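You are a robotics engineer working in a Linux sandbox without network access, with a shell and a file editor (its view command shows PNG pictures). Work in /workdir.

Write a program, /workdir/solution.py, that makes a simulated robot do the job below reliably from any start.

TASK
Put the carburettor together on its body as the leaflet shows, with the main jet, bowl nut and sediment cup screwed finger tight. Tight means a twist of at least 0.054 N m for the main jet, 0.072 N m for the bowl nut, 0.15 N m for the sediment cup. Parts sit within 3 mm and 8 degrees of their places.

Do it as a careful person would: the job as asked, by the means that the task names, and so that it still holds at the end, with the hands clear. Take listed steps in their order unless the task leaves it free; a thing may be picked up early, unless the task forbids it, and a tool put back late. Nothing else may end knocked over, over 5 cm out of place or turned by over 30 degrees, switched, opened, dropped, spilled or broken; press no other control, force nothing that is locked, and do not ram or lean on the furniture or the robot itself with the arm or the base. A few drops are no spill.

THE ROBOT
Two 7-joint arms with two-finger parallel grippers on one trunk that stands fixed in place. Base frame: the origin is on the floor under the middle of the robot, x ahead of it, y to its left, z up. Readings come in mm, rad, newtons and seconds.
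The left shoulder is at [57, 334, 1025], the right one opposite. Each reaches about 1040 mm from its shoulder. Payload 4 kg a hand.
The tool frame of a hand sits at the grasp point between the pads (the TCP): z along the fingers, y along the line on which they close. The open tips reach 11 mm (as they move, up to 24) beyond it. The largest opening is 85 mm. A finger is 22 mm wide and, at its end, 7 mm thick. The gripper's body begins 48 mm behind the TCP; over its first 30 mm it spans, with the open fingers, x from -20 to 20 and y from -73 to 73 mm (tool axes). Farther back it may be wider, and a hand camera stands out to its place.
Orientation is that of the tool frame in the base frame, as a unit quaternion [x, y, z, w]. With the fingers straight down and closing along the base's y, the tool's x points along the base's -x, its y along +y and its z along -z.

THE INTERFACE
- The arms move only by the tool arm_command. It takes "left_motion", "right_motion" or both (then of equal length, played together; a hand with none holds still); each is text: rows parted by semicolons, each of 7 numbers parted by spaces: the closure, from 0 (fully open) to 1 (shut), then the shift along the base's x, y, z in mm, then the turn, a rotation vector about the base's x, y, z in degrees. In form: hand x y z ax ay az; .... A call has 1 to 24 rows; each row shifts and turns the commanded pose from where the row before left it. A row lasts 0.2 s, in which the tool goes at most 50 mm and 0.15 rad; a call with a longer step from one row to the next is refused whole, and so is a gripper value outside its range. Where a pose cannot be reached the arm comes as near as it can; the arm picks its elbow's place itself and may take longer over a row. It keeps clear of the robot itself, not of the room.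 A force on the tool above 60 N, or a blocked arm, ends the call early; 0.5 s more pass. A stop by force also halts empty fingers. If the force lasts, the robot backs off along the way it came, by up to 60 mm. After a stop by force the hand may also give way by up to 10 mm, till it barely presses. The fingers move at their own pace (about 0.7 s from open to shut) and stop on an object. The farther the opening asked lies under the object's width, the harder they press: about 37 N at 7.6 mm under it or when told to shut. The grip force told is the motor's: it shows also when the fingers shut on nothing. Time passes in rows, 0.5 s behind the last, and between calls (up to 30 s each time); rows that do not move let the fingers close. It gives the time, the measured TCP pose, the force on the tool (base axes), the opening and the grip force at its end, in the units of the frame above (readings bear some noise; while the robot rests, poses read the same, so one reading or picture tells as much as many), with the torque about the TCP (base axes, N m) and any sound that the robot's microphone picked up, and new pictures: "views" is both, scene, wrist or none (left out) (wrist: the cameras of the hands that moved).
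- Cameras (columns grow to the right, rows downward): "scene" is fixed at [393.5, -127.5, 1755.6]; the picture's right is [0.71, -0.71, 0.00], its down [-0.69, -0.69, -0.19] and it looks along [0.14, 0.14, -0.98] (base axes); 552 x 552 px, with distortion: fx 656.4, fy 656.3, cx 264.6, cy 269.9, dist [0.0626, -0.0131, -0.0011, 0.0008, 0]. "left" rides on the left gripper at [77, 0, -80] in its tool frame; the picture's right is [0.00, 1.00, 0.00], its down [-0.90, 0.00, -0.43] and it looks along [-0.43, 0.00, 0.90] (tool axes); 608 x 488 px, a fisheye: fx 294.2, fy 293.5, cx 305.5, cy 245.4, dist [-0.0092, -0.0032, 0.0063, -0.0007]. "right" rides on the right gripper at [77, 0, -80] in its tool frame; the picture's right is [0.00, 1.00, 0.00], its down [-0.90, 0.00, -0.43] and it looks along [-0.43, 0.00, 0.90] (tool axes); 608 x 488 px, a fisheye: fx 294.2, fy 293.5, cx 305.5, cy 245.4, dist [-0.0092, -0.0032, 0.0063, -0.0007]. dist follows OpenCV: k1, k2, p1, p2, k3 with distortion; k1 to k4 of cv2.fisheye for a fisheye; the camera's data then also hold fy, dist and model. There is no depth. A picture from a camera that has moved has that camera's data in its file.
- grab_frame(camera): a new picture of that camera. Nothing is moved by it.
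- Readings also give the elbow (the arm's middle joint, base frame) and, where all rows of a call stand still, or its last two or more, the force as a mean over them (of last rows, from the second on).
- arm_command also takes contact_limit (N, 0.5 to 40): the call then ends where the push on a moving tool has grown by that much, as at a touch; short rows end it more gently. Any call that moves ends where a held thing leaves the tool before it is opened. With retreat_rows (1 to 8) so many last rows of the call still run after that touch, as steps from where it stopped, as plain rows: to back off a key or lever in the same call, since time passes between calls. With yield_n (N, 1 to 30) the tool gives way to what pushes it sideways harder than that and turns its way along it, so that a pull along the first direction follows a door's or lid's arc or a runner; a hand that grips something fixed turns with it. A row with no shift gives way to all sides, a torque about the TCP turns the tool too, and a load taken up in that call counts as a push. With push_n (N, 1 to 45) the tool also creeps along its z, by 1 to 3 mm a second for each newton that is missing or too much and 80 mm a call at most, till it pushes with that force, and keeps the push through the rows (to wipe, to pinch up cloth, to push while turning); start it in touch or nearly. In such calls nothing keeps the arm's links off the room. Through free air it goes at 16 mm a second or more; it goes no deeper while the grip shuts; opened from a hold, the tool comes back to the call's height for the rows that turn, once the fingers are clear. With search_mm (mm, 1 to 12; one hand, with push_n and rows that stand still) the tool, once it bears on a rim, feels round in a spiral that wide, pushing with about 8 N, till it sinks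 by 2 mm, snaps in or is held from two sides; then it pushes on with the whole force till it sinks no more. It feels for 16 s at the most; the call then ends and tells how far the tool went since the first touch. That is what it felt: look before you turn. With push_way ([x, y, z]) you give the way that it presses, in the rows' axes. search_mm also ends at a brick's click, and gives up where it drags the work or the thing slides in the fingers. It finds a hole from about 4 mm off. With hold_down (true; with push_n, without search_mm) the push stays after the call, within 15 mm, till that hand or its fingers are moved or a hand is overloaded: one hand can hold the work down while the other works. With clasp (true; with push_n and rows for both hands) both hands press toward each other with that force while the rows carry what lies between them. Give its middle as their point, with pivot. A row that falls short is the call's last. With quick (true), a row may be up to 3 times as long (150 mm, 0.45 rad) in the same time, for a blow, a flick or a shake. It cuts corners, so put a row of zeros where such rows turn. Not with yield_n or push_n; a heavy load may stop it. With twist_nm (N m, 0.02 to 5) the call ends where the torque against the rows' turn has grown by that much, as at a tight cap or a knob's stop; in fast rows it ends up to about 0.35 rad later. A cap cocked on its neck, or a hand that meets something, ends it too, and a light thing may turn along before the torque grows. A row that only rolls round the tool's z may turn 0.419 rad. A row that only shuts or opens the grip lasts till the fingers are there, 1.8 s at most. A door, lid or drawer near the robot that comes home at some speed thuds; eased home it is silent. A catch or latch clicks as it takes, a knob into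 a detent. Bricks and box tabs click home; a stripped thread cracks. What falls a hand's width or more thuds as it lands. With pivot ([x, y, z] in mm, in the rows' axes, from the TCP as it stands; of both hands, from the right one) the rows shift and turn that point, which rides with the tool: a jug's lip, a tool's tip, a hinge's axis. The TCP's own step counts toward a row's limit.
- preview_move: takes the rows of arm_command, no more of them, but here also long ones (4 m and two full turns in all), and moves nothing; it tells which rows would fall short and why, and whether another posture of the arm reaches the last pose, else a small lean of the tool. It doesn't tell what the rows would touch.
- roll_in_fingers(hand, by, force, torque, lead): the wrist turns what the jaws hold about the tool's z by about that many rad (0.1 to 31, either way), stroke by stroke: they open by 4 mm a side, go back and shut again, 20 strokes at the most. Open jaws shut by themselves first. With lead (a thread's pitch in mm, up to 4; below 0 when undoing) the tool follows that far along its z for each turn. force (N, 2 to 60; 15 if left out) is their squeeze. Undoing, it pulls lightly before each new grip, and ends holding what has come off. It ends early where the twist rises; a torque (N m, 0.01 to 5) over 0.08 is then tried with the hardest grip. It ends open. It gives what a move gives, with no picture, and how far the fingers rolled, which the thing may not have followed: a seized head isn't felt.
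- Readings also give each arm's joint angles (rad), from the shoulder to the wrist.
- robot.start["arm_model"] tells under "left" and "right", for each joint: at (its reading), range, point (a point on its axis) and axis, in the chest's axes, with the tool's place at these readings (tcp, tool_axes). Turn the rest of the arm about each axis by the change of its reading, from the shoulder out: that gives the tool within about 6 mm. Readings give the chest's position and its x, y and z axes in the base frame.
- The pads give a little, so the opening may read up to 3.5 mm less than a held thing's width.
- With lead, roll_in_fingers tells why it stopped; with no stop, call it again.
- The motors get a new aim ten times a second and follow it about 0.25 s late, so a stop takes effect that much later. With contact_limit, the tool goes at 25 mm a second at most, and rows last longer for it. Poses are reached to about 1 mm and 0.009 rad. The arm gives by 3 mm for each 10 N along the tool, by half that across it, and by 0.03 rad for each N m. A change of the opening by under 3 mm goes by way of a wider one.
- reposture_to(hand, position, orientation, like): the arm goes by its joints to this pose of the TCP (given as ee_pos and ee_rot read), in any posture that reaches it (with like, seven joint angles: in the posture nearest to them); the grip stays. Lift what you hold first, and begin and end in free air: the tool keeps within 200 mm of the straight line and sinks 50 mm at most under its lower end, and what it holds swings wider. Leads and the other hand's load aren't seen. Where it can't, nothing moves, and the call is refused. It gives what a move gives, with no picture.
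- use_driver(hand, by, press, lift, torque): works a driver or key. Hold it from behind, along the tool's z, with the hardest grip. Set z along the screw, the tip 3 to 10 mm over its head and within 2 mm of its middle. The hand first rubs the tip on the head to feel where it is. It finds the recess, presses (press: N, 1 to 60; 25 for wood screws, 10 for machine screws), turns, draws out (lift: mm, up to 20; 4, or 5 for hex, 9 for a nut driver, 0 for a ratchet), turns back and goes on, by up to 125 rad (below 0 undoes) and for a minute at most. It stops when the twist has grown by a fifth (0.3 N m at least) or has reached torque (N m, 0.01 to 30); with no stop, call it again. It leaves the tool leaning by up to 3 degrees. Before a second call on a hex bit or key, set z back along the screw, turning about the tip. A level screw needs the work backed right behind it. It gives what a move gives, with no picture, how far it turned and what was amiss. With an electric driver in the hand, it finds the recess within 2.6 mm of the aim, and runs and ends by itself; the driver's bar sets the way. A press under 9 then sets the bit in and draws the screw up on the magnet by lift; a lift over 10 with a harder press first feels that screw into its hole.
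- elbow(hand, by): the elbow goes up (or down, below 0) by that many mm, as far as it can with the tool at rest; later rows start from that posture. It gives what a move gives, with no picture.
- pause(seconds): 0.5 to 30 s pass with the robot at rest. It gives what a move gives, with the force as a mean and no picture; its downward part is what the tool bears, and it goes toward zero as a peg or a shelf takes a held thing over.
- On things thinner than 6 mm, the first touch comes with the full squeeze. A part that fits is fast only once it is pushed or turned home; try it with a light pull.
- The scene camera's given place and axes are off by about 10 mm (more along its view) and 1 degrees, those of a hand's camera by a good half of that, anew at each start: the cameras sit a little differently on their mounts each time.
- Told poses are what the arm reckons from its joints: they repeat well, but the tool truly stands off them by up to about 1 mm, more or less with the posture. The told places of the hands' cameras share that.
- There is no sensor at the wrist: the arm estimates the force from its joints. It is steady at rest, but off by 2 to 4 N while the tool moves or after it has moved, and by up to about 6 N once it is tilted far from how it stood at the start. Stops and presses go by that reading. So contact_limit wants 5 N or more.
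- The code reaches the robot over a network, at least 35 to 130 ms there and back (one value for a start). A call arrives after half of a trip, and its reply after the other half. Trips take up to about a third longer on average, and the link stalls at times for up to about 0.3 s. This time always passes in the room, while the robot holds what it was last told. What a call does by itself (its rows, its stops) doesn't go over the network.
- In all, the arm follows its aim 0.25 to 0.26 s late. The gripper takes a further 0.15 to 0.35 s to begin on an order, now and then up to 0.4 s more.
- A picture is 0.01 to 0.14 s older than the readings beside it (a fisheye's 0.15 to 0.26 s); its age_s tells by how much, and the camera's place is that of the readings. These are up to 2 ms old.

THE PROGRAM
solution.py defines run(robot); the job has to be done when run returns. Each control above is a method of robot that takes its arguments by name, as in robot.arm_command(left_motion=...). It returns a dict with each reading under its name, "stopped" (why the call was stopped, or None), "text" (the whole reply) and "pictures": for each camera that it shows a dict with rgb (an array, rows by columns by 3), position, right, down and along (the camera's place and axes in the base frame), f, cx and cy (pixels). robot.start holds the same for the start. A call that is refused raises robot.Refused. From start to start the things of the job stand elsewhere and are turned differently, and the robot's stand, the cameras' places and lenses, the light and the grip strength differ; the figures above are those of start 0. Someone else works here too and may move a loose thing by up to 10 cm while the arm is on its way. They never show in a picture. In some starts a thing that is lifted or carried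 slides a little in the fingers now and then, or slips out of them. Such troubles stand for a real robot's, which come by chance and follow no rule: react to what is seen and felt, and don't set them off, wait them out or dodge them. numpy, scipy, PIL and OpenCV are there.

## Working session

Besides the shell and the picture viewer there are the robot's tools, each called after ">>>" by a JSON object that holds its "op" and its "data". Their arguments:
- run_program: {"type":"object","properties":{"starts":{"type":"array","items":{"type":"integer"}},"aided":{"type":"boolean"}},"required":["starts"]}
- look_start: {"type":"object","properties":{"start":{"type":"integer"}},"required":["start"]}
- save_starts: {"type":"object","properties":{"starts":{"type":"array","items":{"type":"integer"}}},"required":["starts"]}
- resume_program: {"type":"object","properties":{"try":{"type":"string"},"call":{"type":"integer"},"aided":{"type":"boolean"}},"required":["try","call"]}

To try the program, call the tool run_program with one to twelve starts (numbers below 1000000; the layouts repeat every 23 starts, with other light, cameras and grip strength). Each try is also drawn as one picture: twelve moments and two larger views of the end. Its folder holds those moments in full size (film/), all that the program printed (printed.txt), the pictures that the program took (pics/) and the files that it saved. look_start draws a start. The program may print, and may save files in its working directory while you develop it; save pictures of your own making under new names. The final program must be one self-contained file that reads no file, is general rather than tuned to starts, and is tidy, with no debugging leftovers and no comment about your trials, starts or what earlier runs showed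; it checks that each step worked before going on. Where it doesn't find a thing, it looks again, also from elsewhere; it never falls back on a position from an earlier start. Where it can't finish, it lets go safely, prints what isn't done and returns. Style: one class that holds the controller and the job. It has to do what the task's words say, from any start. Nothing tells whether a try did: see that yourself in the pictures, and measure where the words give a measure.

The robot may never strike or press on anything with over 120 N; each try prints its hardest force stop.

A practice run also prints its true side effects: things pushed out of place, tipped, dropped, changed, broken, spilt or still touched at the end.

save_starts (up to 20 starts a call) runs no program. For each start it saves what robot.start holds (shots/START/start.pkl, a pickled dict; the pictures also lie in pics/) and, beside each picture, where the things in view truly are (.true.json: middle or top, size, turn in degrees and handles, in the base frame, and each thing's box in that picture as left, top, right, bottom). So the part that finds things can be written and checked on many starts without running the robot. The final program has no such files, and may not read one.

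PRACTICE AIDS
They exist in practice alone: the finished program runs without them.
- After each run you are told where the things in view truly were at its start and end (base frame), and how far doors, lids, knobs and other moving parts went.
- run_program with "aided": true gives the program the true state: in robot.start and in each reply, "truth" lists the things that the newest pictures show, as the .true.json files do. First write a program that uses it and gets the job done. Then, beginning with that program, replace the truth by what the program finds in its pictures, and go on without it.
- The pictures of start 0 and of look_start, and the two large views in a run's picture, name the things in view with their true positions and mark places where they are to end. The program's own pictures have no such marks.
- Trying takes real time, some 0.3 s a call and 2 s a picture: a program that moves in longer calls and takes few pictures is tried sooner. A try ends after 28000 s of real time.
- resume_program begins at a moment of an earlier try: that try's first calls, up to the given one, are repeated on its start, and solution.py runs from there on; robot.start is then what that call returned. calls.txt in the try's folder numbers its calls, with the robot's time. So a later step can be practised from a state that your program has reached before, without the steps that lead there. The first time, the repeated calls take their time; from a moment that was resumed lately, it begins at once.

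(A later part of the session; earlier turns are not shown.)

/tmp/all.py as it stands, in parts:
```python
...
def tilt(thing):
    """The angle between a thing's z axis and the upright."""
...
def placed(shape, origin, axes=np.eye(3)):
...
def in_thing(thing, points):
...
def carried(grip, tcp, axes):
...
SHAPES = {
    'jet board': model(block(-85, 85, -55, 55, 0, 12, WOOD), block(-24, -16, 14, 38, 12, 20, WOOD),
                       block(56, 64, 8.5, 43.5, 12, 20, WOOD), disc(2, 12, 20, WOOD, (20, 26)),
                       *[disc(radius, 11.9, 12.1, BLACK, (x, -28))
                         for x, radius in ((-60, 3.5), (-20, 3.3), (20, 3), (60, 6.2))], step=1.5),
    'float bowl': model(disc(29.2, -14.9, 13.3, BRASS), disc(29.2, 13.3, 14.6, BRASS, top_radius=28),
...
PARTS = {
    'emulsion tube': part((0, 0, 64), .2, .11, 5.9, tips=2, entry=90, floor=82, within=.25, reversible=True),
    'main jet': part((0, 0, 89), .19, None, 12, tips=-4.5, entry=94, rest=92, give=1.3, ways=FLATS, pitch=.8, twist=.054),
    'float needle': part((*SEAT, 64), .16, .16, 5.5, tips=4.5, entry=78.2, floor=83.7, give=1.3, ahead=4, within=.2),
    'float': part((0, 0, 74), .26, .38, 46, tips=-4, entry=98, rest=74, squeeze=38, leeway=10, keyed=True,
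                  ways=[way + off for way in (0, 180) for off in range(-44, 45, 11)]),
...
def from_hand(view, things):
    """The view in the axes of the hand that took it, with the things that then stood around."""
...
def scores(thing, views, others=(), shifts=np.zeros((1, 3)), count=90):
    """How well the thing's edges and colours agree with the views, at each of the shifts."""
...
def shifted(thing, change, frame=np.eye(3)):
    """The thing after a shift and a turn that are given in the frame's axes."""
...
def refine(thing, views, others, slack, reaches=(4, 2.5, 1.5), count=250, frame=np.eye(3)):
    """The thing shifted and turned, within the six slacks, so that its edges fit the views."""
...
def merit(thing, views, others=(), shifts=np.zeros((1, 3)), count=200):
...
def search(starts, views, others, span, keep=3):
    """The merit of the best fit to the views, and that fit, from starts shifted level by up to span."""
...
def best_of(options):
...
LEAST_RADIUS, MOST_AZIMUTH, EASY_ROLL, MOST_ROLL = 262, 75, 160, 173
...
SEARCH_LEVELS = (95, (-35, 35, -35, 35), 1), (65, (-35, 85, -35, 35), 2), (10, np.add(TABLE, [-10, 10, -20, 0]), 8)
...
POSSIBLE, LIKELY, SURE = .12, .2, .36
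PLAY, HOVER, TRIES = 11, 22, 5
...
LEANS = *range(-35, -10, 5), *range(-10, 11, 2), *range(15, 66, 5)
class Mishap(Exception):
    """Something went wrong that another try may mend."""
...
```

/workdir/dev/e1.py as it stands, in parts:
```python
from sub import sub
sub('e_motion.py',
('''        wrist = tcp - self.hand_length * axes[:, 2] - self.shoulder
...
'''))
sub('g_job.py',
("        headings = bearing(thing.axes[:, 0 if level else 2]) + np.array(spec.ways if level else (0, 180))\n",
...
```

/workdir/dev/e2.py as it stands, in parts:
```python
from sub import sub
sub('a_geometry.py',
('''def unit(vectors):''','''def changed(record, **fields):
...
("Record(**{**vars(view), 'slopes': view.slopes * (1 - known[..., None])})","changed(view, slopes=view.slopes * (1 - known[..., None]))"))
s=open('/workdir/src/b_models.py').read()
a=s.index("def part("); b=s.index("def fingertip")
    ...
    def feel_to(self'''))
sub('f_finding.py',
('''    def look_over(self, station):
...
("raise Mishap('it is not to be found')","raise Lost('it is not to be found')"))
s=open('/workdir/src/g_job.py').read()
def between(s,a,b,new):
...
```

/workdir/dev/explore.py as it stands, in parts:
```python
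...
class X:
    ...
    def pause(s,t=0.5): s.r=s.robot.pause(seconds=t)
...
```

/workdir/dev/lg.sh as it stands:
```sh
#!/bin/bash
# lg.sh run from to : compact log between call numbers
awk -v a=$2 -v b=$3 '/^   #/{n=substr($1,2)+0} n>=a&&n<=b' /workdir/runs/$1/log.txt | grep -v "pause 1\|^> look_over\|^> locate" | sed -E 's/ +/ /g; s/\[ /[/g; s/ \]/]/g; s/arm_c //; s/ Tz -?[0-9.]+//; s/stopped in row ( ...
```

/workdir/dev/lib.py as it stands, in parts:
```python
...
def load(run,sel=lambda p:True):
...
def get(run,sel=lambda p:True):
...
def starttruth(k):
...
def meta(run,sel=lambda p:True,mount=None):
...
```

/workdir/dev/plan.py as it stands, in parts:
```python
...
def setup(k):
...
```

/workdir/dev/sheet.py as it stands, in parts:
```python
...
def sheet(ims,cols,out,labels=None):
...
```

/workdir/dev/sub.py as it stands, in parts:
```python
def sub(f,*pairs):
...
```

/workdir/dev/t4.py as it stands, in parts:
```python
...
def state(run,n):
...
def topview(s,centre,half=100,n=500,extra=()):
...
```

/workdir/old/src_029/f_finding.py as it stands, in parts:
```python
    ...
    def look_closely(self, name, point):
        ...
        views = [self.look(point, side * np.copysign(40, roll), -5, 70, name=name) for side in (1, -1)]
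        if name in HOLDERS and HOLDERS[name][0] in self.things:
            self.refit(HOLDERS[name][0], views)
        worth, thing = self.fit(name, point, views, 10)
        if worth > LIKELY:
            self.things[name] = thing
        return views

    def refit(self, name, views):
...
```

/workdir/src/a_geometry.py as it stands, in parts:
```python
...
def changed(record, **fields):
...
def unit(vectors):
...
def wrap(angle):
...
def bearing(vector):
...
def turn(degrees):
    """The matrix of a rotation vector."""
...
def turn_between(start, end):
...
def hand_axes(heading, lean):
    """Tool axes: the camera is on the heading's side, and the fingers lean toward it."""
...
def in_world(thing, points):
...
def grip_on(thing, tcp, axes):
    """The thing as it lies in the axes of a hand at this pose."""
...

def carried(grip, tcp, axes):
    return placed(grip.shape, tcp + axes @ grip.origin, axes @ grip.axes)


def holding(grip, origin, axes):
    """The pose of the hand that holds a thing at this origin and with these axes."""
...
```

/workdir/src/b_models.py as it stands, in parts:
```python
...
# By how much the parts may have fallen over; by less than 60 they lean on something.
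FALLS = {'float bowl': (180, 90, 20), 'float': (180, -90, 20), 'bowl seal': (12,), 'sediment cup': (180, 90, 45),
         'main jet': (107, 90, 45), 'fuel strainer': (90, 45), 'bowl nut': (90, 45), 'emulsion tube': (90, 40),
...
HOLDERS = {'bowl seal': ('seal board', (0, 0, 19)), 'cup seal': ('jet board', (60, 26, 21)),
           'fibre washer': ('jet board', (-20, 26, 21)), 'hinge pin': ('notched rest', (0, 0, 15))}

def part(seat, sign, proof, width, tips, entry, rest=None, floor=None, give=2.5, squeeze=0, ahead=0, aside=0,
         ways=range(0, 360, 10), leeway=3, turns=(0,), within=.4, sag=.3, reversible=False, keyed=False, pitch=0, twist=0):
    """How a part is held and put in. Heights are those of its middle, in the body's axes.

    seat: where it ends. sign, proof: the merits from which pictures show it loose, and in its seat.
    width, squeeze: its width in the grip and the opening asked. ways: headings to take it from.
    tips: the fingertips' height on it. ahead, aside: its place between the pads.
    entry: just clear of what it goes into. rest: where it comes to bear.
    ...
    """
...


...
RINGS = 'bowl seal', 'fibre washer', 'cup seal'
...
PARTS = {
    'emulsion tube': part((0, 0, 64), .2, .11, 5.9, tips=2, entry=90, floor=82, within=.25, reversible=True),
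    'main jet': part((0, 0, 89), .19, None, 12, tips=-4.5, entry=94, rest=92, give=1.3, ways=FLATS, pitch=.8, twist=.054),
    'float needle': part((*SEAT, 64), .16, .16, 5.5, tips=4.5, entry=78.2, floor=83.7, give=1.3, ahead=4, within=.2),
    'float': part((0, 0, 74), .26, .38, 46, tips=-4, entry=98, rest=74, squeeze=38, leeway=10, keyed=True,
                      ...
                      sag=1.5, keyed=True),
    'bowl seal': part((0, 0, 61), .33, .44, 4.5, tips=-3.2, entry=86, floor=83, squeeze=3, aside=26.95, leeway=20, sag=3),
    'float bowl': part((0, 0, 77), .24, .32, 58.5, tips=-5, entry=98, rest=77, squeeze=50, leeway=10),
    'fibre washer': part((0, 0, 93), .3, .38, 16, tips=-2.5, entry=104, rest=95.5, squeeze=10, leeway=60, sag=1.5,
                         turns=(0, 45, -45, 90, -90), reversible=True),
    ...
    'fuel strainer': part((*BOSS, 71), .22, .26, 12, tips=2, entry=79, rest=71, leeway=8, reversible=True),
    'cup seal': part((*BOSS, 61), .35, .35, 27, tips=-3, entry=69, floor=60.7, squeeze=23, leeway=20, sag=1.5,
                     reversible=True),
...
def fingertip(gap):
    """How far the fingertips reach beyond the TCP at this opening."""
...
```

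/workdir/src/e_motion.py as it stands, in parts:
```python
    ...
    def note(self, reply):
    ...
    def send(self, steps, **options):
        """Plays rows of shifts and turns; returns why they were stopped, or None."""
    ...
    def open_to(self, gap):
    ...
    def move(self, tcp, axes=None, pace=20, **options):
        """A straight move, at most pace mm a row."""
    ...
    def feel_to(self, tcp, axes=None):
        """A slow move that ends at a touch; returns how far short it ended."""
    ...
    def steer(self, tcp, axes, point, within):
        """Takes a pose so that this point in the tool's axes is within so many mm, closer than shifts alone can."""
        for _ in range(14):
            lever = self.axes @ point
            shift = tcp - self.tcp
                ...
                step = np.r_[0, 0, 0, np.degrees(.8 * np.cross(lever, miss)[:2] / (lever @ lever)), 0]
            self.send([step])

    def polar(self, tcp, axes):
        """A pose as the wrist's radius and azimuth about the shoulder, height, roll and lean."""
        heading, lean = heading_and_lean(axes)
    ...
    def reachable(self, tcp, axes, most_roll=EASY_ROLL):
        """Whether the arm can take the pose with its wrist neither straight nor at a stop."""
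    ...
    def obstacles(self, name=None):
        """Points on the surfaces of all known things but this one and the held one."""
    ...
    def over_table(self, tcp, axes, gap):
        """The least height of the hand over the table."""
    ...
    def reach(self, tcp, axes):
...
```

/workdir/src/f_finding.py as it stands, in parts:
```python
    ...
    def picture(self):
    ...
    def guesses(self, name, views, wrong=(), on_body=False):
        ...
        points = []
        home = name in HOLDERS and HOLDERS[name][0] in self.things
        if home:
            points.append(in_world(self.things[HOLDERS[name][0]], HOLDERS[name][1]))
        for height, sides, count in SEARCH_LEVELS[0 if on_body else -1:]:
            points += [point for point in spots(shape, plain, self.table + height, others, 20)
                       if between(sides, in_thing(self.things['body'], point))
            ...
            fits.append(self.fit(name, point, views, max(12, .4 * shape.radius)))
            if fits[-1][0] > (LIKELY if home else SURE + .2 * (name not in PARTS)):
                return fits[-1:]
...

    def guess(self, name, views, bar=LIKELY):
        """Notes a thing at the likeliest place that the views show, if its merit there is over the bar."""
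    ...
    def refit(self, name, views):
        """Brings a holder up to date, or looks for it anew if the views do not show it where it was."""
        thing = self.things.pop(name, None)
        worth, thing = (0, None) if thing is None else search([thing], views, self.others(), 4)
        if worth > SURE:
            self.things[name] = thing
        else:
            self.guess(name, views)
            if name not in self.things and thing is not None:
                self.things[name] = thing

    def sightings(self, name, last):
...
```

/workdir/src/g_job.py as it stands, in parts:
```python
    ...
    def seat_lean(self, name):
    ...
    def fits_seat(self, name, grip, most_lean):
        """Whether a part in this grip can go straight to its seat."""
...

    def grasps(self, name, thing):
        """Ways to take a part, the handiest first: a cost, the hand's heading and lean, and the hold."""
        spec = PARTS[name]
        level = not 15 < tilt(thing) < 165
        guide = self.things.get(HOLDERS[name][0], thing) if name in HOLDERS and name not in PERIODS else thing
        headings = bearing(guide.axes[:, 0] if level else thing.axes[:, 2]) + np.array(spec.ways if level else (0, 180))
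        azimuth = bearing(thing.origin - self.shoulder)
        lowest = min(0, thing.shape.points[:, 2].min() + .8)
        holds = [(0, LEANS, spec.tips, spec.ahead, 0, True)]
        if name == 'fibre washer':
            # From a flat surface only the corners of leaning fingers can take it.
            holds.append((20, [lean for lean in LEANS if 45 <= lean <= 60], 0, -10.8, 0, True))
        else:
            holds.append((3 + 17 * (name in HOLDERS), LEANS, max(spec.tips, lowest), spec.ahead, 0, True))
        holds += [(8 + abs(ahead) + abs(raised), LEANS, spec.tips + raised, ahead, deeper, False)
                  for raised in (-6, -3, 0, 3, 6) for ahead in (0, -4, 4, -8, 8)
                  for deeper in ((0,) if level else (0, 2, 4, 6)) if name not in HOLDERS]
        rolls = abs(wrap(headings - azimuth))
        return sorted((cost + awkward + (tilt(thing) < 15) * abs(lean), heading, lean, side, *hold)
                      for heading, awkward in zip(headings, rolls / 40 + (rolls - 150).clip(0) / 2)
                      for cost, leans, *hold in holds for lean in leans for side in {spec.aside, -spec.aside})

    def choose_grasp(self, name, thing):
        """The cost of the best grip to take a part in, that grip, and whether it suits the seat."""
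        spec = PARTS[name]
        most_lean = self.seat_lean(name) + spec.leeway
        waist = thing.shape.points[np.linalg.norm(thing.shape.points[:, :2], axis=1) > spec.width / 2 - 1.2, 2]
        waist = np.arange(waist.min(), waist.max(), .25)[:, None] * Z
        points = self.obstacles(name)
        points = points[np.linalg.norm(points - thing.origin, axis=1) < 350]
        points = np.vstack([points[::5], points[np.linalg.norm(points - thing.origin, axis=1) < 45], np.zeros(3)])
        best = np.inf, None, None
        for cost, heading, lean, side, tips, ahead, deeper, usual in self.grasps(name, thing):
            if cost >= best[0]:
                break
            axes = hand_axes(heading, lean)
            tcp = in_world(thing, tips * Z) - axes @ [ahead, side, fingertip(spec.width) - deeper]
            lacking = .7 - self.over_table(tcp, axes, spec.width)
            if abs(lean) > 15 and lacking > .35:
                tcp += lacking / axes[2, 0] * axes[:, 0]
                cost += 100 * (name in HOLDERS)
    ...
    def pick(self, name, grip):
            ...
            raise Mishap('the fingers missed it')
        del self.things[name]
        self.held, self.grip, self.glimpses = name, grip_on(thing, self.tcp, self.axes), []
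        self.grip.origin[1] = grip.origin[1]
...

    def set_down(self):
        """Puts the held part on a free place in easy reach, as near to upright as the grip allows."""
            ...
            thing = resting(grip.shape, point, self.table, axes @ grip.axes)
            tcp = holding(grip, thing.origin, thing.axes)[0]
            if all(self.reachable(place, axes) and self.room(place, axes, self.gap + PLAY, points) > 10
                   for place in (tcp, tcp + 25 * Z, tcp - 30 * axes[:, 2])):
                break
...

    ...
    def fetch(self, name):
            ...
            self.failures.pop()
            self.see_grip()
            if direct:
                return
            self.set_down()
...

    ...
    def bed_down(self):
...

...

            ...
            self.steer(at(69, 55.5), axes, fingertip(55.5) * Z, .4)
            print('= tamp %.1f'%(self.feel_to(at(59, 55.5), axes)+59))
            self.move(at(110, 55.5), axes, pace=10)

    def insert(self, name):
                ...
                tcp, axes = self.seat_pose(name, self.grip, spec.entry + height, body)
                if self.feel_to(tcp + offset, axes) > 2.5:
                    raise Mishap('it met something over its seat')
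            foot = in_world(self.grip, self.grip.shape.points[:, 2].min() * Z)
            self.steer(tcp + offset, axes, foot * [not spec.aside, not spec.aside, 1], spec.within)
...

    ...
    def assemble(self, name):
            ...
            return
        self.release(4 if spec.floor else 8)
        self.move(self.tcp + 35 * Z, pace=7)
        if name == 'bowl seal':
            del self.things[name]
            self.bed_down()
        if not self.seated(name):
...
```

View /workdir/v/a.png

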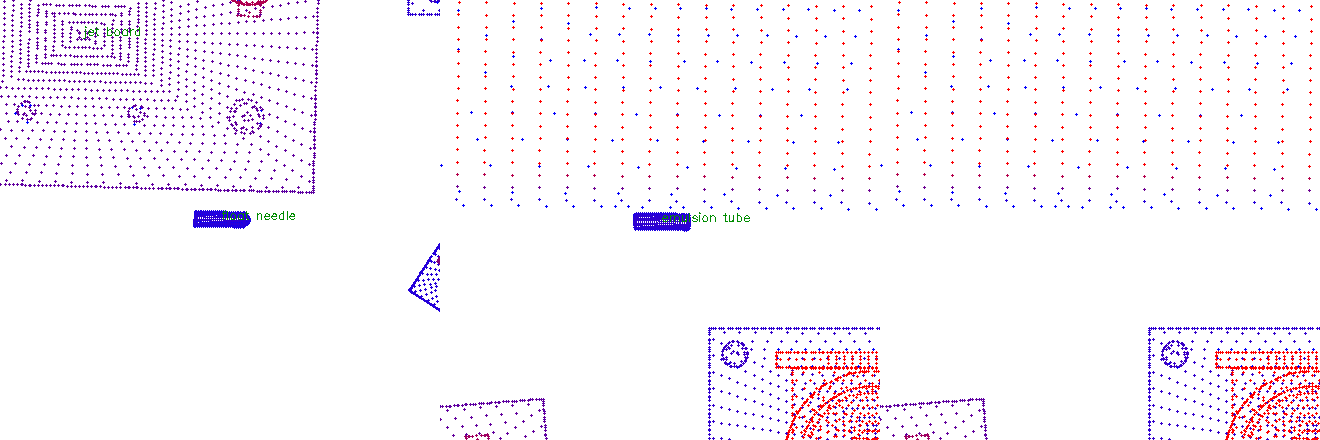

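```bash
cd /workdir && dev/lg.sh 037_start18 74 128 | grep -v "err \[-\?[0-9]\{2,3\}\.\|err \[[-0-9.]* -\?[0-9]\{2,3\}\." | cut -c1-140 | head -64
```

```text
 #74 137 3 [424.9 -86.7 800.9] [35.4 -0.1] F [0.3 -0.3 -2.4] g 5.9 19.4 
= see_grip [-0.48 -0.02 25.44] [-0. 0.] merit 0.24 tube at [424.65 -86.88 775.66] tilt 0 | err [0.6 0.1 0.7] true tilt 1
> insert tube
 #77 142 14 [505.7 -405.6 877.7] [0.2 0.] F [0.6 2. -1.4] g 0.0 15.5 heard: thud
tube: it slipped out of the fingers
> recover
 #78 143 1 [505.8 -405.5 877.6] [-0.3 0.] F [0.7 2. 0.] g 3.9 0.0 
 #79 144 5 [505.9 -405.4 908.] [-0.3 0.1] F [0.7 -1.2 -3.5] g 3.9 0.0 
> seated tube
 #80 146 6 [469.7 -408.4 880.] [5.5 29.7] F [1.6 1.3 0.5] g 3.9 0.0 
 #83 151 17 [524.8 -433.8 882.] [125.1 30.3] F [1.2 -0.7 -2.3] g 3.9 0.1 
 #84 153 elbow 1 [525.5 -433.4 881.9] [125.1 30.2] F [1.5 -0.6 -1.3] g 3.9 0.1 
 #87 157 10 [490.4 -437.5 880.9] [65.7 29.6] F [0.6 0.8 -3.2] g 3.9 0.0 
= tube_shows False
 #90 160 1 [490.5 -437.4 881.] [65.9 29.6] F [0. 1.2 -2.5] g 60.5 0.0 
 #91 163 9 [518.7 -395.7 843.4] [35.1 -9.8] F [-1. -0.2 0.5] g 60.5 0.1 
 #94 168 14 [514.8 -419.1 844.] [-54.6 -10.2] F [0.1 -0.3 0.5] g 60.5 0.1 
 #97 176 9 [480.2 -401.3 888.2] [-9.7 10.] F [0.8 0.3 1.6] g 60.5 0.0 
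= fit 0.36 tube at [518.97 -329.69 743.24] tilt 90 | err [1. -0.7 0.2] true tilt 90
 #100 194 11 [518.2 -330.2 812.9] [-59.6 0.1] F [-0.1 0.4 0.6] g 60.5 0.0 
 #103 199 17 [528. -321.5 811.8] [45. -9.9] F [0.5 -0.1 0.4] g 60.5 0.1 
= fit 0.33 tube at [518.95 -329.87 743.25] tilt 90 | err [0.9 -0.9 0.3] true tilt 90
= choose_grasp tube cost 133 direct False (array([-2. , -0. , 22.08]), array([180., -92.]))
= choose_grasp tube cost 63 direct False (array([-6.85, 0. , 25.68]), array([180., -40.]))
> pick tube
 #106 212 24 [522.9 -293.3 783.3] [-97.2 49.8] F [-2.9 -1.4 4.] g 60.5 0.1 
 #107 214 elbow 1 [523.1 -293.7 783.3] [-97.4 49.6] F [-1.9 0.8 2.] g 60.5 0.2 
 #108 216 1 [523.2 -293.5 783.4] [-97.4 49.6] F [-1.9 1. 1.9] g 16.8 0.0 
 #109 217 1 [521.7 -303.4 774.7] [-97.3 50.1] F [0.2 2.3 2.2] g 16.8 0.0 
tube: it has been moved
> recover
 #112 219 1 [521.9 -302.6 774.8] [-97. 50.2] F [-0.7 0.2 0.1] g 20.7 0.1 
 #113 221 5 [525.6 -279.5 794.] [-96.9 50.1] F [-1.3 -0.3 2.5] g 20.7 0.0 
 #114 222 1 [525.5 -279.7 793.8] [-96.9 50.2] F [-2. -1.1 2.1] g 59.7 0.0 
 #115 225 12 [518.9 -330. 813.2] [-59.7 -0.1] F [0.1 -0.2 0.7] g 59.7 0.1 
 #118 231 17 [527.2 -321.4 811.5] [44.9 -9.7] F [-1.1 -1.1 0.4] g 59.7 0.0 
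 #121 236 9 [492.7 -329.2 887.5] [0.2 9.8] F [-0.4 0.2 1.4] g 59.7 0.1 
= fit 0.26 tube at [591.77 -328.35 743.25] tilt 90 | err [-0.2 -0.4 0.2] true tilt 90
= fit 0.26 tube at [591.76 -328.35 743.25] tilt 90 | err [-0.2 -0.3 0.2] true tilt 90
 #124 270 10 [575.3 -345.6 809.1] [45.3 19.8] F [-0.3 -0.6 -0.6] g 59.7 0.0 
 #125 272 elbow 1 [575.5 -345.8 809.2] [45.2 19.8] F [0.5 0.5 -1.] g 59.7 0.1 
 #128 276 13 [570.7 -315.9 809.6] [-30.1 20.5] F [-1.3 -0.1 0.1] g 59.7 0.1 
```

```bash
cd /workdir/dev && cat > t5.py <<'EOF'
# replay in-hand slide search: prints cases with the gain of the best other fit
from lib import *
out=[]
for run in sys.argv[1:]:
    last=-99; lasth=None
    for v in meta(run,lambda p:p.get('held')):
        h=v.p['held']; spec=PARTS[h]; g=placed(SHAPES[h],*v.p['grip']); new=h!=lasth or v.n>last+16
        if new: prev=g
        last,lasth=v.n,h
        L=[from_hand(v,[t for k,t in v.things.items() if k!=h])]; sag=spec.sag
        slack=np.array([.3,.1,2,sag,sag,1] if spec.aside else [.4*sag,.1,.05,.1,sag,3*sag])
        fits=[refine(prev,L,[],slack+[1,0,0,0,0,0])]
        fits+=[refine(shifted(prev,np.r_[0,0,a,0,p,0]),L,[],slack+[1,0,2,0,5,0],count=120) for a in range(-9,13,3) for p in (-15,0,15)]
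        e,c=np.hstack([scores(f,L,count=200) for f in fits]); m=(e+c)*(c>c[0]-.01); b=m[1:].argmax()+1
        T=v.p['truth'].get(h); tg=(np.array(T['centre'])-v.p['P'])@v.p['R']
        if new: m0=m[0]
        out.append(dict(run=run,n=v.n,h=h,new=new,m0=m0,m=m[0],best=m[b],err=prev.origin-tg,err0=fits[0].origin-tg,berr=fits[b].origin-tg,e=e,c=c,d=fits[b].origin-prev.origin,bt=tilt(carried(fits[b],v.p['P'],v.p['R'])),tt=T['tilt']))
        prev=g
pickle.dump(out,open('/tmp/sl_%s.pkl'%sys.argv[1],'wb'))
EOF
(python3 t5.py 037_start2 037_start4 037_start13 037_start20 037_start6 037_start22 034_start5 034_start3 & python3 t5.py 034_start17 034_start19 034_start11 034_start12 034_start14 033_start1 033_start8 033_start10 033_start15; wait); cat > t1.py <<'EOF'
import pickle,glob,numpy as np
np.set_printoptions(precision=1,suppress=True)
O=[o for f in glob.glob('/tmp/sl_*.pkl') for o in pickle.load(open(f,'rb'))]; print(len(O))
for o in sorted(O,key=lambda o:o['h']):
    real=np.linalg.norm(o['err'][[0,2]])>2.2
    if o['h']!='hinge pin' and (real or o['best']>o['m']+.045): print('%-13s %s %d %s m0 %.2f m %.2f best %.2f'%(o['h'],o['run'][:3]+o['run'][9:],o['n'],'new' if o['new'] else '   ',o['m0'],o['m'],o['best']),'err',o['err'],'->',o['berr'],'t%.0f/%d'%(o['bt'],o['tt']),'REAL'*int(real))
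EOF
python3 t1.py
```

```text
619
bowl seal     0374 303 new m0 0.10 m 0.10 best 0.51 err [ 0.1 -1.4  5.1] -> [ 0.  -1.4 -0.6] t0/0 REAL
bowl seal     0374 306     m0 0.10 m 0.07 best 0.41 err [ 0.9 -1.2  5. ] -> [ 1.4 -1.2 -2.1] t6/3 REAL
bowl seal     0374 309     m0 0.10 m 0.38 best 0.39 err [ 1.1 -0.5 -2.3] -> [ 1.2 -0.5 -1.2] t3/3 REAL
bowl seal     0376 315     m0 0.57 m 0.49 best 0.51 err [ 1.4 -0.  -2.1] -> [ 1.5 -0.  -1.5] t1/1 REAL
bowl seal     0343 303     m0 0.56 m 0.43 best 0.43 err [ 1.8 -0.2 -1.5] -> [ 2.1 -0.2 -1.8] t2/1 REAL
emulsion tube 03411 107 new m0 0.07 m 0.07 best 0.14 err [-1.  -0.4 -0.3] -> [-1.1 -0.4 -0.3] t105/90 
emulsion tube 03411 139     m0 0.18 m 0.15 best 0.21 err [0.3 0.4 0.5] -> [ 0.   0.4 -0. ] t3/179 
emulsion tube 0331 91     m0 0.24 m 0.20 best 0.27 err [-0.6  0.5  0.5] -> [-1.3  0.5  2.8] t12/0 
emulsion tube 0372 78     m0 0.31 m 0.16 best 0.21 err [-0.1 -0.  -0.3] -> [ 0.  -0.   3.2] t19/0 
fibre washer  03417 426     m0 0.46 m 0.39 best 0.39 err [0.4 0.1 2.5] -> [0.4 0.1 0. ] t0/2 REAL
float         03417 207     m0 0.43 m 0.28 best 0.28 err [2.  0.6 1.3] -> [ 1.3  0.6 -1.3] t1/1 REAL
float         03419 216     m0 0.49 m 0.44 best 0.50 err [-0.6 -0.1  0.2] -> [-0.6 -0.1  0.2] t7/4 
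float         0372 243     m0 0.54 m 0.26 best 0.31 err [ 0.3 -0.3  0.4] -> [-0.  -0.3 -0.5] t3/6 
float         0372 287     m0 0.54 m 0.24 best 0.31 err [ 0.4 -0.3  0.4] -> [ 0.  -0.3 -0.7] t6/9 
float         0343 204     m0 0.47 m 0.48 best 0.46 err [ 1.9  0.3 -1.2] -> [ 1.5  0.3 -1.4] t2/0 REAL
float bowl    0338 426     m0 0.34 m 0.28 best 0.33 err [ 0.4  1.  -0.7] -> [ 0.3  1.  -0.3] t3/0 
float bowl    03310 356 new m0 0.39 m 0.39 best 0.44 err [-0.3  0.6 -0.1] -> [-0.2  0.6 -0. ] t2/0 
float bowl    03310 362     m0 0.39 m 0.30 best 0.36 err [-0.2  0.8  0.2] -> [-0.   0.9  0.6] t2/1 
float bowl    03315 401     m0 0.31 m 0.33 best 0.38 err [ 1.  -0.2  0.5] -> [ 0.8 -0.2 -0.4] t2/1 
float bowl    03315 411     m0 0.31 m 0.30 best 0.37 err [ 0.8 -0.2  0.1] -> [ 0.5 -0.1 -0.4] t2/1 
float needle  03414 161 new m0 0.29 m 0.29 best 0.34 err [-0.3  0.1 -0.3] -> [-0.2  0.   3.2] t18/1 
float needle  03414 167     m0 0.29 m 0.20 best 0.29 err [-0.5  0.2  0.1] -> [-0.   0.2  1.5] t14/1 
float needle  0331 179     m0 0.28 m 0.12 best 0.20 err [ 0.1  0.5 -0.3] -> [0.  0.6 8.5] t14/3 
float needle  03310 148 new m0 0.22 m 0.22 best 0.30 err [ 0.7 -0.2  0.3] -> [ 0.1 -0.1  4.7] t15/1 
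float needle  03310 177     m0 0.38 m 0.35 best 0.40 err [0.  0.9 0.9] -> [-0.4  0.9  0.6] t4/1 
float needle  0374 200     m0 0.26 m 0.14 best 0.21 err [ 0.8 -0.6  0.1] -> [ 1.3 -0.6  1.2] t14/3 
float needle  03713 161     m0 0.31 m 0.19 best 0.24 err [ 0.3 -0.1 -0.7] -> [ 0.6 -0.1 -3.7] t11/1 
float needle  03720 188     m0 0.32 m 0.12 best 0.17 err [-0.3 -1.1  0. ] -> [-0.4 -1.1  2.8] t15/1 
float needle  0376 194     m0 0.41 m 0.16 best 0.21 err [ 1.3  0.1 -0.5] -> [1.  0.1 1.7] t14/1 
float needle  0345 185 new m0 0.30 m 0.30 best 0.36 err [0.3 0.7 0. ] -> [-0.2  0.7  4.9] t18/2 
float needle  0343 165     m0 0.31 m 0.20 best 0.24 err [ 2.  -0.  -1.5] -> [ 2.4 -0.  -0.3] t13/1 REAL
fuel strainer 0338 606 new m0 0.27 m 0.27 best 0.32 err [ 0.5 -1.   0.8] -> [ 0.7 -1.   7. ] t20/0 
sediment cup  0372 925     m0 0.34 m 0.10 best 0.20 err [ 0.7 -0.2 -6.2] -> [ 0.1 -0.2 -0.3] t0/0 REAL
sediment cup  0372 928     m0 0.34 m 0.11 best 0.20 err [ 0.6 -0.1 -5.5] -> [ 0.1 -0.1  0.5] t0/0 REAL
sediment cup  0372 934     m0 0.34 m 0.11 best 0.21 err [ 0.3 -0.2 -6.2] -> [-0.1 -0.2 -0.2] t0/0 REAL
sediment cup  0372 942     m0 0.34 m 0.11 best 0.21 err [-0.2 -0.5 -6.4] -> [-0.3 -0.5 -0.2] t1/0 REAL
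sediment cup  0345 770     m0 0.29 m 0.17 best 0.19 err [-0.   0.1 -2.5] -> [-0.  0.  0.] t1/0 REAL
sediment cup  0345 775     m0 0.29 m 0.14 best 0.21 err [-0.6  0.2 -2.5] -> [-0.8  0.2  0.5] t1/0 REAL
sediment cup  0345 780     m0 0.29 m 0.11 best 0.22 err [-0.4  0.7 -2.1] -> [-0.4  0.7  1. ] t1/0 
```

```bash
cd /workdir/dev && cat > e.py <<'EOF'
from sub import sub
sub('a_geometry.py',
("""def carried(grip, tcp, axes):""",'''def endwise(grip):
    """Whether a thing is held by its ends."""
    return abs(grip.axes[1, 2]) > .7


def carried(grip, tcp, axes):'''))
sub('b_models.py',
("""'bowl seal': (12,),""","""'bowl seal': (12, 35, 58),"""),
("""floor=None, give=2.5, squeeze=0, ahead=0, aside=0,
""","""floor=None, give=2.5, squeeze=0, play=8, ahead=0, aside=0,
"""),
("""    width, squeeze: its width in the grip and the opening asked. ways: headings to take it from.
""","""    width, squeeze: its width in the grip and the opening asked. play: the opening more to let it go.
    ways: headings to take it from.
"""),
("""entry=90, floor=82, within=.25,""","""entry=90, floor=82, play=4, within=.25,"""),
("""floor=83.7, give=1.3, ahead=4,""","""floor=83.7, give=1.3, play=4, ahead=4,"""),
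("""floor=83, squeeze=3, aside=26.95,""","""floor=83, squeeze=3, play=10, aside=26.95,"""),
("""rest=95.5, squeeze=10, leeway=60,""","""rest=95.5, give=5.5, squeeze=10, leeway=60,"""),
("""floor=60.7, squeeze=23, leeway=20,""","""floor=60.7, squeeze=23, play=4, leeway=20,"""))
sub('e_motion.py',
("""        for _ in range(14):
            lever""","""        for _ in range(45):
            lever"""),
("""            self.send([step])

    def polar""","""            self.send([step])
        raise Mishap('the arm does not come to the spot')

    def polar"""))
sub('f_finding.py',
("""        home = name in HOLDERS and HOLDERS[name][0] in self.things
        if home:
            points.append(in_world(self.things[HOLDERS[name][0]], HOLDERS[name][1]))
        for height, sides, count in SEARCH_LEVELS[0 if on_body else -1:]:
""","""        if name in HOLDERS and HOLDERS[name][0] in self.things:
            home = in_world(self.things[HOLDERS[name][0]], HOLDERS[name][1])
            worth, thing = self.fit(name, home, views, 12)
            if worth > POSSIBLE and all(np.linalg.norm(thing.origin - other) > 6 for other in wrong):
                return [(worth, thing)]
        for height, sides, count in SEARCH_LEVELS[0 if on_body else -1:]:
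"""),
("""            if fits[-1][0] > (LIKELY if home else SURE + .2 * (name not in PARTS)):""","""            if fits[-1][0] > SURE + .2 * (name not in PARTS):"""),
("""        thing = self.things.pop(name, None)
        worth, thing = (0, None) if thing is None else search([thing], views, self.others(), 4)
        if worth > SURE:
            self.things[name] = thing
        else:
            self.guess(name, views)
            if name not in self.things and thing is not None:
                self.things[name] = thing
""","""        worth, thing = search([self.things[name]], views, self.others(name), 4) if name in self.things else (0, None)
        if worth > SURE:
            self.things[name] = thing
        else:
            self.guess(name, views)
"""))
s=open('/workdir/src/g_job.py').read()
a=s.index("    def grasps(self"); b=s.index("    def set_down(self")
new='''    def grasps(self, name, thing):
        """Ways to take a part, the handiest first: a cost, the hand's heading, lean and side, and the hold."""
        spec, heights = PARTS[name], thing.shape.points[:, 2]
        level = not 15 < tilt(thing) < 165
        guide = self.things.get(HOLDERS[name][0], thing) if name in RINGS else thing
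        along = bearing(guide.axes[:, 0] if level else thing.axes[:, 2])

        def hold(cost, tips, ahead=spec.ahead, deeper=0, usual=False, leans=LEANS,
                 ways=spec.ways if level else (0, 180), width=spec.width):
            return Record(**locals())

        shallow = max(spec.tips, min(0, heights.min() + .8))
        holds = [hold(0, spec.tips, usual=True)]
        if name == 'fibre washer':
            # From a flat surface only the corners of leaning fingers can take it.
            holds.append(hold(20, 0, -10.8, usual=True, leans=range(45, 61, 5)))
        else:
            holds.append(hold(20 if name in HOLDERS else 3, shallow, usual=True))
        if name not in HOLDERS:
            holds += [hold(8 + abs(ahead) + abs(raised), spec.tips + raised, ahead, deeper)
                      for raised in (-6, -3, 0, 3, 6) for ahead in (0, -4, 4, -8, 8)
                      for deeper in ((0,) if level else (0, 2, 4, 6))]
        # What lies close alongside something else can only be taken by its ends.
        for ahead in 0, -5, 5, -8, 8, -10.5, 10.5:
            if name == 'hinge pin':
                holds.append(hold(30 + abs(ahead), shallow, ahead))
            elif not level and np.ptp(heights) > spec.width:
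                holds += [hold(30 + abs(ahead) - deeper, 0, ahead, deeper, ways=(90, 270), width=np.ptp(heights),
                               leans=range(-15, 16, 5)) for deeper in (0, 2, 4, 6)]
        options = []
        for each in holds:
            for way in each.ways:
                roll = abs(wrap(along + way - bearing(thing.origin - self.shoulder)))
                cost = each.cost + roll / 40 + max(0, roll - 150) / 2 + spec.keyed * abs(wrap(2 * way)) / 10
                options += [(cost + (tilt(thing) < 15) * abs(lean), along + way, lean, side, each)
                            for lean in each.leans for side in {spec.aside, -spec.aside}]
        return sorted(options, key=lambda option: option[0])

    def choose_grasp(self, name, thing):
        """The cost of the best grip to take a part in, that grip, and whether it suits the seat."""
        spec = PARTS[name]
        most_lean = self.seat_lean(name) + spec.leeway
        waist = thing.shape.points[np.linalg.norm(thing.shape.points[:, :2], axis=1) > spec.width / 2 - 1.2, 2]
        waist = np.arange(waist.min(), waist.max(), .25)[:, None] * Z
        points = self.obstacles(name)
        distances = np.linalg.norm(points - thing.origin, axis=1)
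        near = np.vstack([points[distances < 45], np.zeros(3)])
        points = np.vstack([points[distances < 350][::5], near])
        best = np.inf, None, None
        for cost, heading, lean, side, hold in self.grasps(name, thing):
            if cost >= best[0]:
                break
            axes, width = hand_axes(heading, lean), hold.width
            tcp = in_world(thing, hold.tips * Z) - axes @ [hold.ahead, side, fingertip(width) - hold.deeper]
            lacking = .7 - self.over_table(tcp, axes, width)
            if abs(lean) > 15 and lacking > .35:
                tcp += lacking / axes[2, 0] * axes[:, 0]
                cost += 100 * (name in HOLDERS)
            grip = changed(grip_on(thing, tcp, axes), width=width)
            spine = in_world(grip, waist)
            within_pads = np.minimum(11 - abs(spine[:, 0]), fingertip(width) - spine[:, 2])
            overlap = (within_pads > 0).sum() / 4
            if (self.over_table(tcp, axes, width) < .35 or overlap < min(3.5, len(waist) / 12)
                    or self.room(tcp, axes, width + PLAY, near) < .4):
                continue
            cost += 15 * sum(np.linalg.norm(turn_between(axes, failed)) < 8 for _, failed in self.failures)
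            direct = hold.usual and (name == 'hinge pin' or self.fits_seat(name, grip, most_lean))
            if not direct:
                quarters = self.landing(grip, width)[0]
                cost += 40 + 2 * max(0, 6 - overlap) + 12 * max(0, 3 - within_pads.max())
                cost += 70 * quarters + abs(lean) * (quarters >= round(tilt(thing) / 90) > 0)
            poses = [(tcp - back * axes[:, 2], axes) for back in (0, 12, 25)] + [(tcp + 25 * Z, axes)]
            if cost < best[0] and all(self.reachable(*pose, MOST_ROLL) for pose in poses):
                room = min([self.room(*pose, width, points) for pose in poses[::3]]
                           + [self.room(*pose, width + PLAY, points) for pose in poses[:3]])
                cost += 5 * max(0, 4 - room)
                if room > .4 and cost < best[0]:
                    best = cost, grip, direct
        return best

    def pick(self, name, grip):
        """Takes a part in this grip and lifts it."""
        thing, spec, others = self.things[name], PARTS[name], self.others(name)
        tcp, axes = holding(grip, thing.origin, thing.axes)
        back = 8 + fingertip(grip.width) - in_world(grip, grip.shape.points)[:, 2].min()
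        self.reach(tcp - (back + 12) * axes[:, 2], axes)
        self.open_to(grip.width + PLAY)
        self.move(tcp - back * axes[:, 2], axes)
        views = [self.picture()]
        thing = refine(thing, views, others, [1, 1, 0, 0, 0, 2])
        if merit(thing, views, others)[0] < .6 * spec.sign:
            raise Mishap('it has been moved')
        tcp, axes = holding(grip, thing.origin, thing.axes)
        if self.feel_to(tcp, axes) > 2.5:
            raise Mishap('the fingers met something')
        if np.linalg.norm((tcp - self.tcp)[:2]) > .5:
            self.move(np.r_[tcp[:2], self.tcp[2]])
        press = 0
        if thing.origin[2] < self.table + 4 or name in HOLDERS and grip.origin[2] > fingertip(grip.width) - 1:
            # A thin part is only caught by fingertips that stand on what it lies on.
            self.feel_to(self.tcp - 5 * Z)
            thing.origin[2] += np.clip(self.tcp[2] - tcp[2] + .7, -1, 1)
            if name in RINGS:
                press = 3
                self.move(self.tcp - press * Z, pace=2)
        self.open_to(grip.width - 4 if endwise(grip) else spec.squeeze)
        self.note(self.robot.pause(seconds=.5))
        if not spec.slipped < self.gap < grip.width + 3:
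            raise Mishap('the fingers missed it')
        del self.things[name]
        self.held, self.grip, self.glimpses = name, grip_on(thing, self.tcp, self.axes), []
        self.grip.origin[1] = grip.origin[1]
        if name == 'hinge pin':
            self.grip.axes = hand_axes(180, self.seat_lean(name)).T
        elif not endwise(grip):
            spine = self.grip.axes[:, 2]
            self.grip.axes = turn(np.degrees(np.cross(spine, unit(spine * [1, 0, 1])))) @ self.grip.axes
        self.first_grip = self.grip
        self.move(self.tcp + (6 + press) * Z, pace=2)
        self.move(self.tcp + 19 * Z, pace=7)

    def slid_grip(self, views, slack):
        """The grip that the views show, if the part has slid in the fingers."""
        spec, grip = PARTS[self.held], self.grip
        same = refine(grip, views, [], slack + [1, 0, 0, 0, 0, 0])
        edges, colours = scores(same, views, count=200)[:, 0]
        if self.glimpses and edges + colours > spec.sign and abs(same.origin - grip.origin)[0] > 1.3:
            return same
        slides = [(along, pitch, 0) for along in range(-9, 13, 3) for pitch in (-15, 0, 15)]
        slides += [(0, 0, way) for way in (-24, -12, 12, 24) if self.held == 'float']
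        options = [(max(.8 * spec.sign, edges + colours + .07), None)]
        for along, pitch, way in slides if self.held != 'hinge pin' else ():
            fit = refine(shifted(grip, np.r_[0, 0, along, 0, pitch, way]), views, [],
                         slack + [1, 0, 2, 0, 5, 5 * bool(way)], count=120)
            score = scores(fit, views, count=200)[:, 0]
            turned = np.linalg.norm(turn_between(grip.axes, fit.axes)) > 6
            if score[1] > colours - .01 and (turned or np.linalg.norm(fit.origin - grip.origin) > 1.5):
                options.append((score.sum() - .05 * turned, fit))
        return best_of(options)[1]

    def see_grip(self):
        """Learns from one more picture how the part sits in the fingers; returns that picture."""
        spec, view = PARTS[self.held], self.picture()
        latest = [from_hand(view, self.others())]
        sag = spec.sag
        slack = np.array([.3, .1, 2, sag, sag, 1] if spec.aside else [.4 * sag, .1, .05, .1, sag, 3 * sag])
        slid = self.slid_grip(latest, slack)
        if slid:
            self.grip = self.first_grip = slid
            if self.glimpses and self.held not in RINGS:
                raise Mishap('it has slid in the fingers')
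            self.glimpses = []
        self.glimpses += latest
        self.grip = refine(self.first_grip, self.glimpses, [], slack)
        return view

'''
open('/workdir/src/g_job.py','w').write(s[:a]+new+s[b:])
sub('g_job.py',
("""            tcp = holding(grip, thing.origin, thing.axes)[0]
""","""            tcp = holding(grip, thing.origin, thing.axes)[0]
            tcp[2] -= min(0, self.over_table(tcp, axes, self.gap))
"""),
("""            self.see_grip()
            if direct:
""","""            if not endwise(grip):
                self.see_grip()
            if direct:
"""),
("""                if self.feel_to(tcp + offset, axes) > 2.5:
                    raise Mishap('it met something over its seat')
""","""                tcp[2] += max(0, spec.floor - 1 - self.over_table(tcp, axes, self.gap))
                if self.feel_to(tcp + offset, axes) > 2.5:
                    raise Mishap('it met something over its seat')
            if self.state['stopped']:
                tcp[2] = self.tcp[2] + 1
"""),
("""            print('= tamp %.1f'%(self.feel_to(at(59, 55.5), axes)+59))
""","""            self.feel_to(at(59, 55.5), axes)
"""),
("""        self.release(4 if spec.floor else 8)
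""","""        self.release(spec.play)
"""),
("""            del self.things[name]
            self.bed_down()""","""            self.bed_down()"""))
sub('b_models.py',("rest=None, floor=None,","rest=0, floor=0,"))
EOF
python3 e.py && cat > t1.py <<'EOF'
from t4 import *
for run,n in ('037_start21',179),('037_start18',130):
    s,p=state(run,n); name=p['part']; t=s.things[name]; t0=time.time(); c,g,d=s.choose_grasp(name,t)
    print(c,d,g and (g.origin,g.width,s.polar(*holding(g,t.origin,t.axes))),time.time()-t0)
EOF
python3 t1.py; (python3 plan.py 0 > /tmp/p0 & python3 plan.py 1 >/tmp/p1; wait); sort -n /tmp/p0 /tmp/p1
```

```text
303.04437726941285 False (array([ 8.  ,  0.  , 22.03]), np.float64(19.7), array([297.28,   0.37, 765.49,  -1.65,  -5.  ])) 1.1208817958831787
inf None None 0.9673161506652832
 0       2/2      2/16     0/-39   R25/-26      0/15      0/-5       2/5      0/-5       2/4 R-25/-162       0/3    R15/-3 13s
 1       0/5     0/-19      0/-1    R30/49       0/6     0/-42    R30/-3       0/8      0/21       4/3       0/5    R15/-5 17s
 2      2/-4      2/-7       0/1    R15/37      0/24     0/-31    R15/-2      0/-2    R10/56       6/5       0/5      6/-2 9s
 3      0/-5     0/-51      0/-3    0/-151      0/43       0/1    R15/-3       0/2      0/16      0/-2      0/-1     R8/-2 9s
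 4    R-15/3     0/-24       0/5     0/-95      0/57      0/-4      0/-1      0/-1   R-20/15      0/-3       0/3       0/4 6s
 5      0/-3   R-8/160      0/-2      0/96      0/14     0/-76    R15/-3       0/8     0/-84       0/4      0/-4     R25/4 12s
 6    R8/158      0/30       0/2     0/-25     0/-61     0/-70       0/4     0/-60     -2/23       0/5     0/-35      0/-2 11s
 7      0/11      0/58      0/-4   R-20/12   10/-132     0/-68      0/-5       0/2     0/-17      0/-3      0/-4      0/-2 4s
 8       0/0     R0/11      0/-4      4/14      0/68      0/-1       0/5       0/5   R-10/-9    0/-124      0/-0      0/-2 3s
 9    R-4/73     0/-24   R-20/79      2/16     0/-27     0/-50       0/2     0/-15      0/28      0/-5      0/-6      0/-1 7s
10      0/-3     0/-17     R20/3      0/-2     0/-19     0/-41    R30/-2      0/-1      R8/8       0/2      0/-4     R6/-3 16s
11    L2/116      0/40      0/49   R-15/18      0/10     0/-26       0/4     0/-12     0/114      0/49       0/1       0/5 9s
12      0/-3      0/29      0/14    0/-128      0/16       0/1     R20/2       0/7     0/-14       8/0       0/5      0/-4 7s
13      2/52     0/-25      0/-4     0/-38      0/43      0/-3      0/-5      0/-1     0/-11      0/-5      0/-3       0/4 2s
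14       0/2       0/1       0/1      0/-1       0/1     6/-35      0/-2     0/-11     0/-24      0/-3      0/-4    R15/-5 7s
15      0/-2     L0/76       0/2    0/-128     0/-72      0/57       0/4     2/-50      0/12     0/-21     2/-24       0/4 8s
16      0/-1     0/-72       0/2     -6/62     -2/33     0/-33      0/-0      0/-5     L15/8      0/-1      0/-2      0/-6 10s
17       0/0      0/12       0/3    R0/-85       0/4      0/-3     4/-34       0/1     0/-11   R50/-99      0/-2     R40/5 23s
18       0/2       0/2      0/-2     0/135      0/13     0/-22       0/4     0/-15      0/-2      0/-0      0/-5       0/3 2s
19       0/5     0/-28     0/118     2/-14     0/-15      0/-3       0/2     0/-46      FAIL       0/9     0/-19      0/-2 3s
20      0/-2       0/8   R-20/-0    2/-150      0/37     0/-46      0/-2       0/1     0/-28       0/1      0/-4      0/-1 6s
21     R-6/3       0/2   R-20/66     0/-15     0/-14     0/-70     0/-23      0/-2     0/-16    0/-150       0/0       0/5 8s
22       0/4      0/20       0/4      8/32      0/16     0/-57    R15/-2       0/1   R-6/150       0/3      0/-2       2/0 8s
```

```bash
cd /workdir/dev && cat > t1.py <<'EOF'
from t4 import *
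s,p=state('037_start18',130); name=p['part']; t=s.things[name]; L=s.things['leaflet']
print(in_thing(L,t.origin),in_world(L,[0,96,133]),bearing(L.axes[:,0]),bearing(t.axes[:,2]),p['truth']['carburettor leaflet'])
pts=s.obstacles(name); near=pts[np.linalg.norm(pts-t.origin,axis=1)<45]; R=[]
for cost,h,lean,side,hold in s.grasps(name,t):
    if hold.width<10: continue
    axes=hand_axes(h,lean); tcp=t.origin-axes@[hold.ahead,0,fingertip(20)-hold.deeper]
    if s.over_table(tcp,axes,20)>.35: R.append((round(s.room(tcp,axes,31,near),1),round(s.room(tcp,axes,31,pts),1),round(wrap(h)),lean,hold.ahead,hold.deeper,s.reachable(tcp,axes)))
for r in sorted(R)[::-1][:14]: print(r)
s=setup(19)
for n in list(PARTS)[:8]: s.things.pop(n)
t=s.things['bowl nut']; print(t.origin,starttruth(19)['bowl nut'],s.polar(t.origin,hand_axes(0,0)))
sheet([topview(s,t.origin,80,440)],1,'/workdir/v/a.png')
EOF
python3 t1.py
```

```text
[-80.43  -5.26   2.83] [ 691.8  -410.13  873.42] -90.58781455020117 -90.8541601144823 {'name': 'carburettor leaflet', 'centre': [690.0, -409.0, 873.0], 'size': [420.0, 193.0, 265.0], 'yaw': -90.0, 'tilt': 0, 'foot_top_z': [740.0, 1005.0]}
(np.float64(5.9), np.float64(5.9), 179, 0, -10.5, 0, np.False_)
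(np.float64(5.9), np.float64(5.9), 179, -5, -10.5, 0, np.False_)
(np.float64(5.9), np.float64(-4.0), -1, 5, 10.5, 0, np.True_)
(np.float64(5.9), np.float64(-4.0), -1, 0, 10.5, 0, np.True_)
(np.float64(5.8), np.float64(5.8), 179, 5, -10.5, 0, np.False_)
(np.float64(5.8), np.float64(-4.0), -1, -5, 10.5, 0, np.True_)
(np.float64(5.7), np.float64(2.0), 179, 10, -10.5, 0, np.False_)
(np.float64(5.7), np.float64(-4.0), -1, -10, 10.5, 0, np.True_)
(np.float64(5.6), np.float64(-4.0), 179, 15, -10.5, 0, np.False_)
(np.float64(5.6), np.float64(-4.0), -1, -15, 10.5, 0, np.True_)
(np.float64(5.2), np.float64(-4.0), 179, 15, -10.5, 2, np.False_)
(np.float64(5.2), np.float64(-4.0), -1, -15, 10.5, 2, np.True_)
(np.float64(5.1), np.float64(0.7), 179, 10, -10.5, 2, np.False_)
(np.float64(5.1), np.float64(-4.0), -1, -10, 10.5, 2, np.True_)
[ 426.  -122.   745.5] {'name': 'bowl nut', 'centre': [426.0, -122.0, 745.0], 'size': [14.0, 16.0, 11.0], 'yaw': 95.0, 'tilt': 0, 'foot_top_z': [740.0, 751.0], 'box': [299, 151, 309, 161]} [421.02  29.62 745.5  -29.62   0.  ]
```

View /workdir/v/a.png

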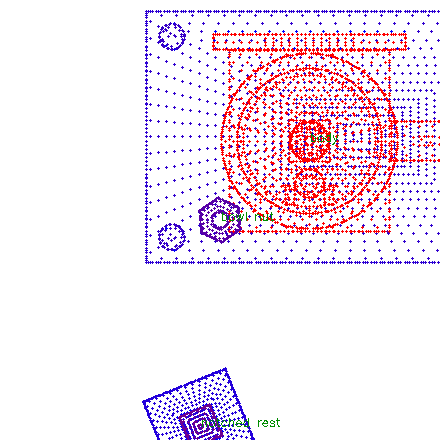

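```bash
cd /workdir && grep "= survey" runs/034_start19/log.txt; grep "^= fit.*bowl nut" runs/034_start19/log.txt | head -3
```

```text
= survey [ 504.25 -154.68  739.96] [  2.83 -37.26 -97.51   0.24   0.41  -0.06] table 739.96 missing []
= fit 0.35 bowl nut at [ 424.77 -122.28  745.46] tilt 0 | err [-1.2 -0.3  0.5] true tilt 0
= fit 0.10 bowl nut at [576.17  -7.39 745.45] tilt 0 | err [150.2 114.6   0.5] true tilt 0
= fit 0.09 bowl nut at [ 428.22 -186.35  745.46] tilt 0 | err [  2.2 -64.3   0.5] true tilt 0
```

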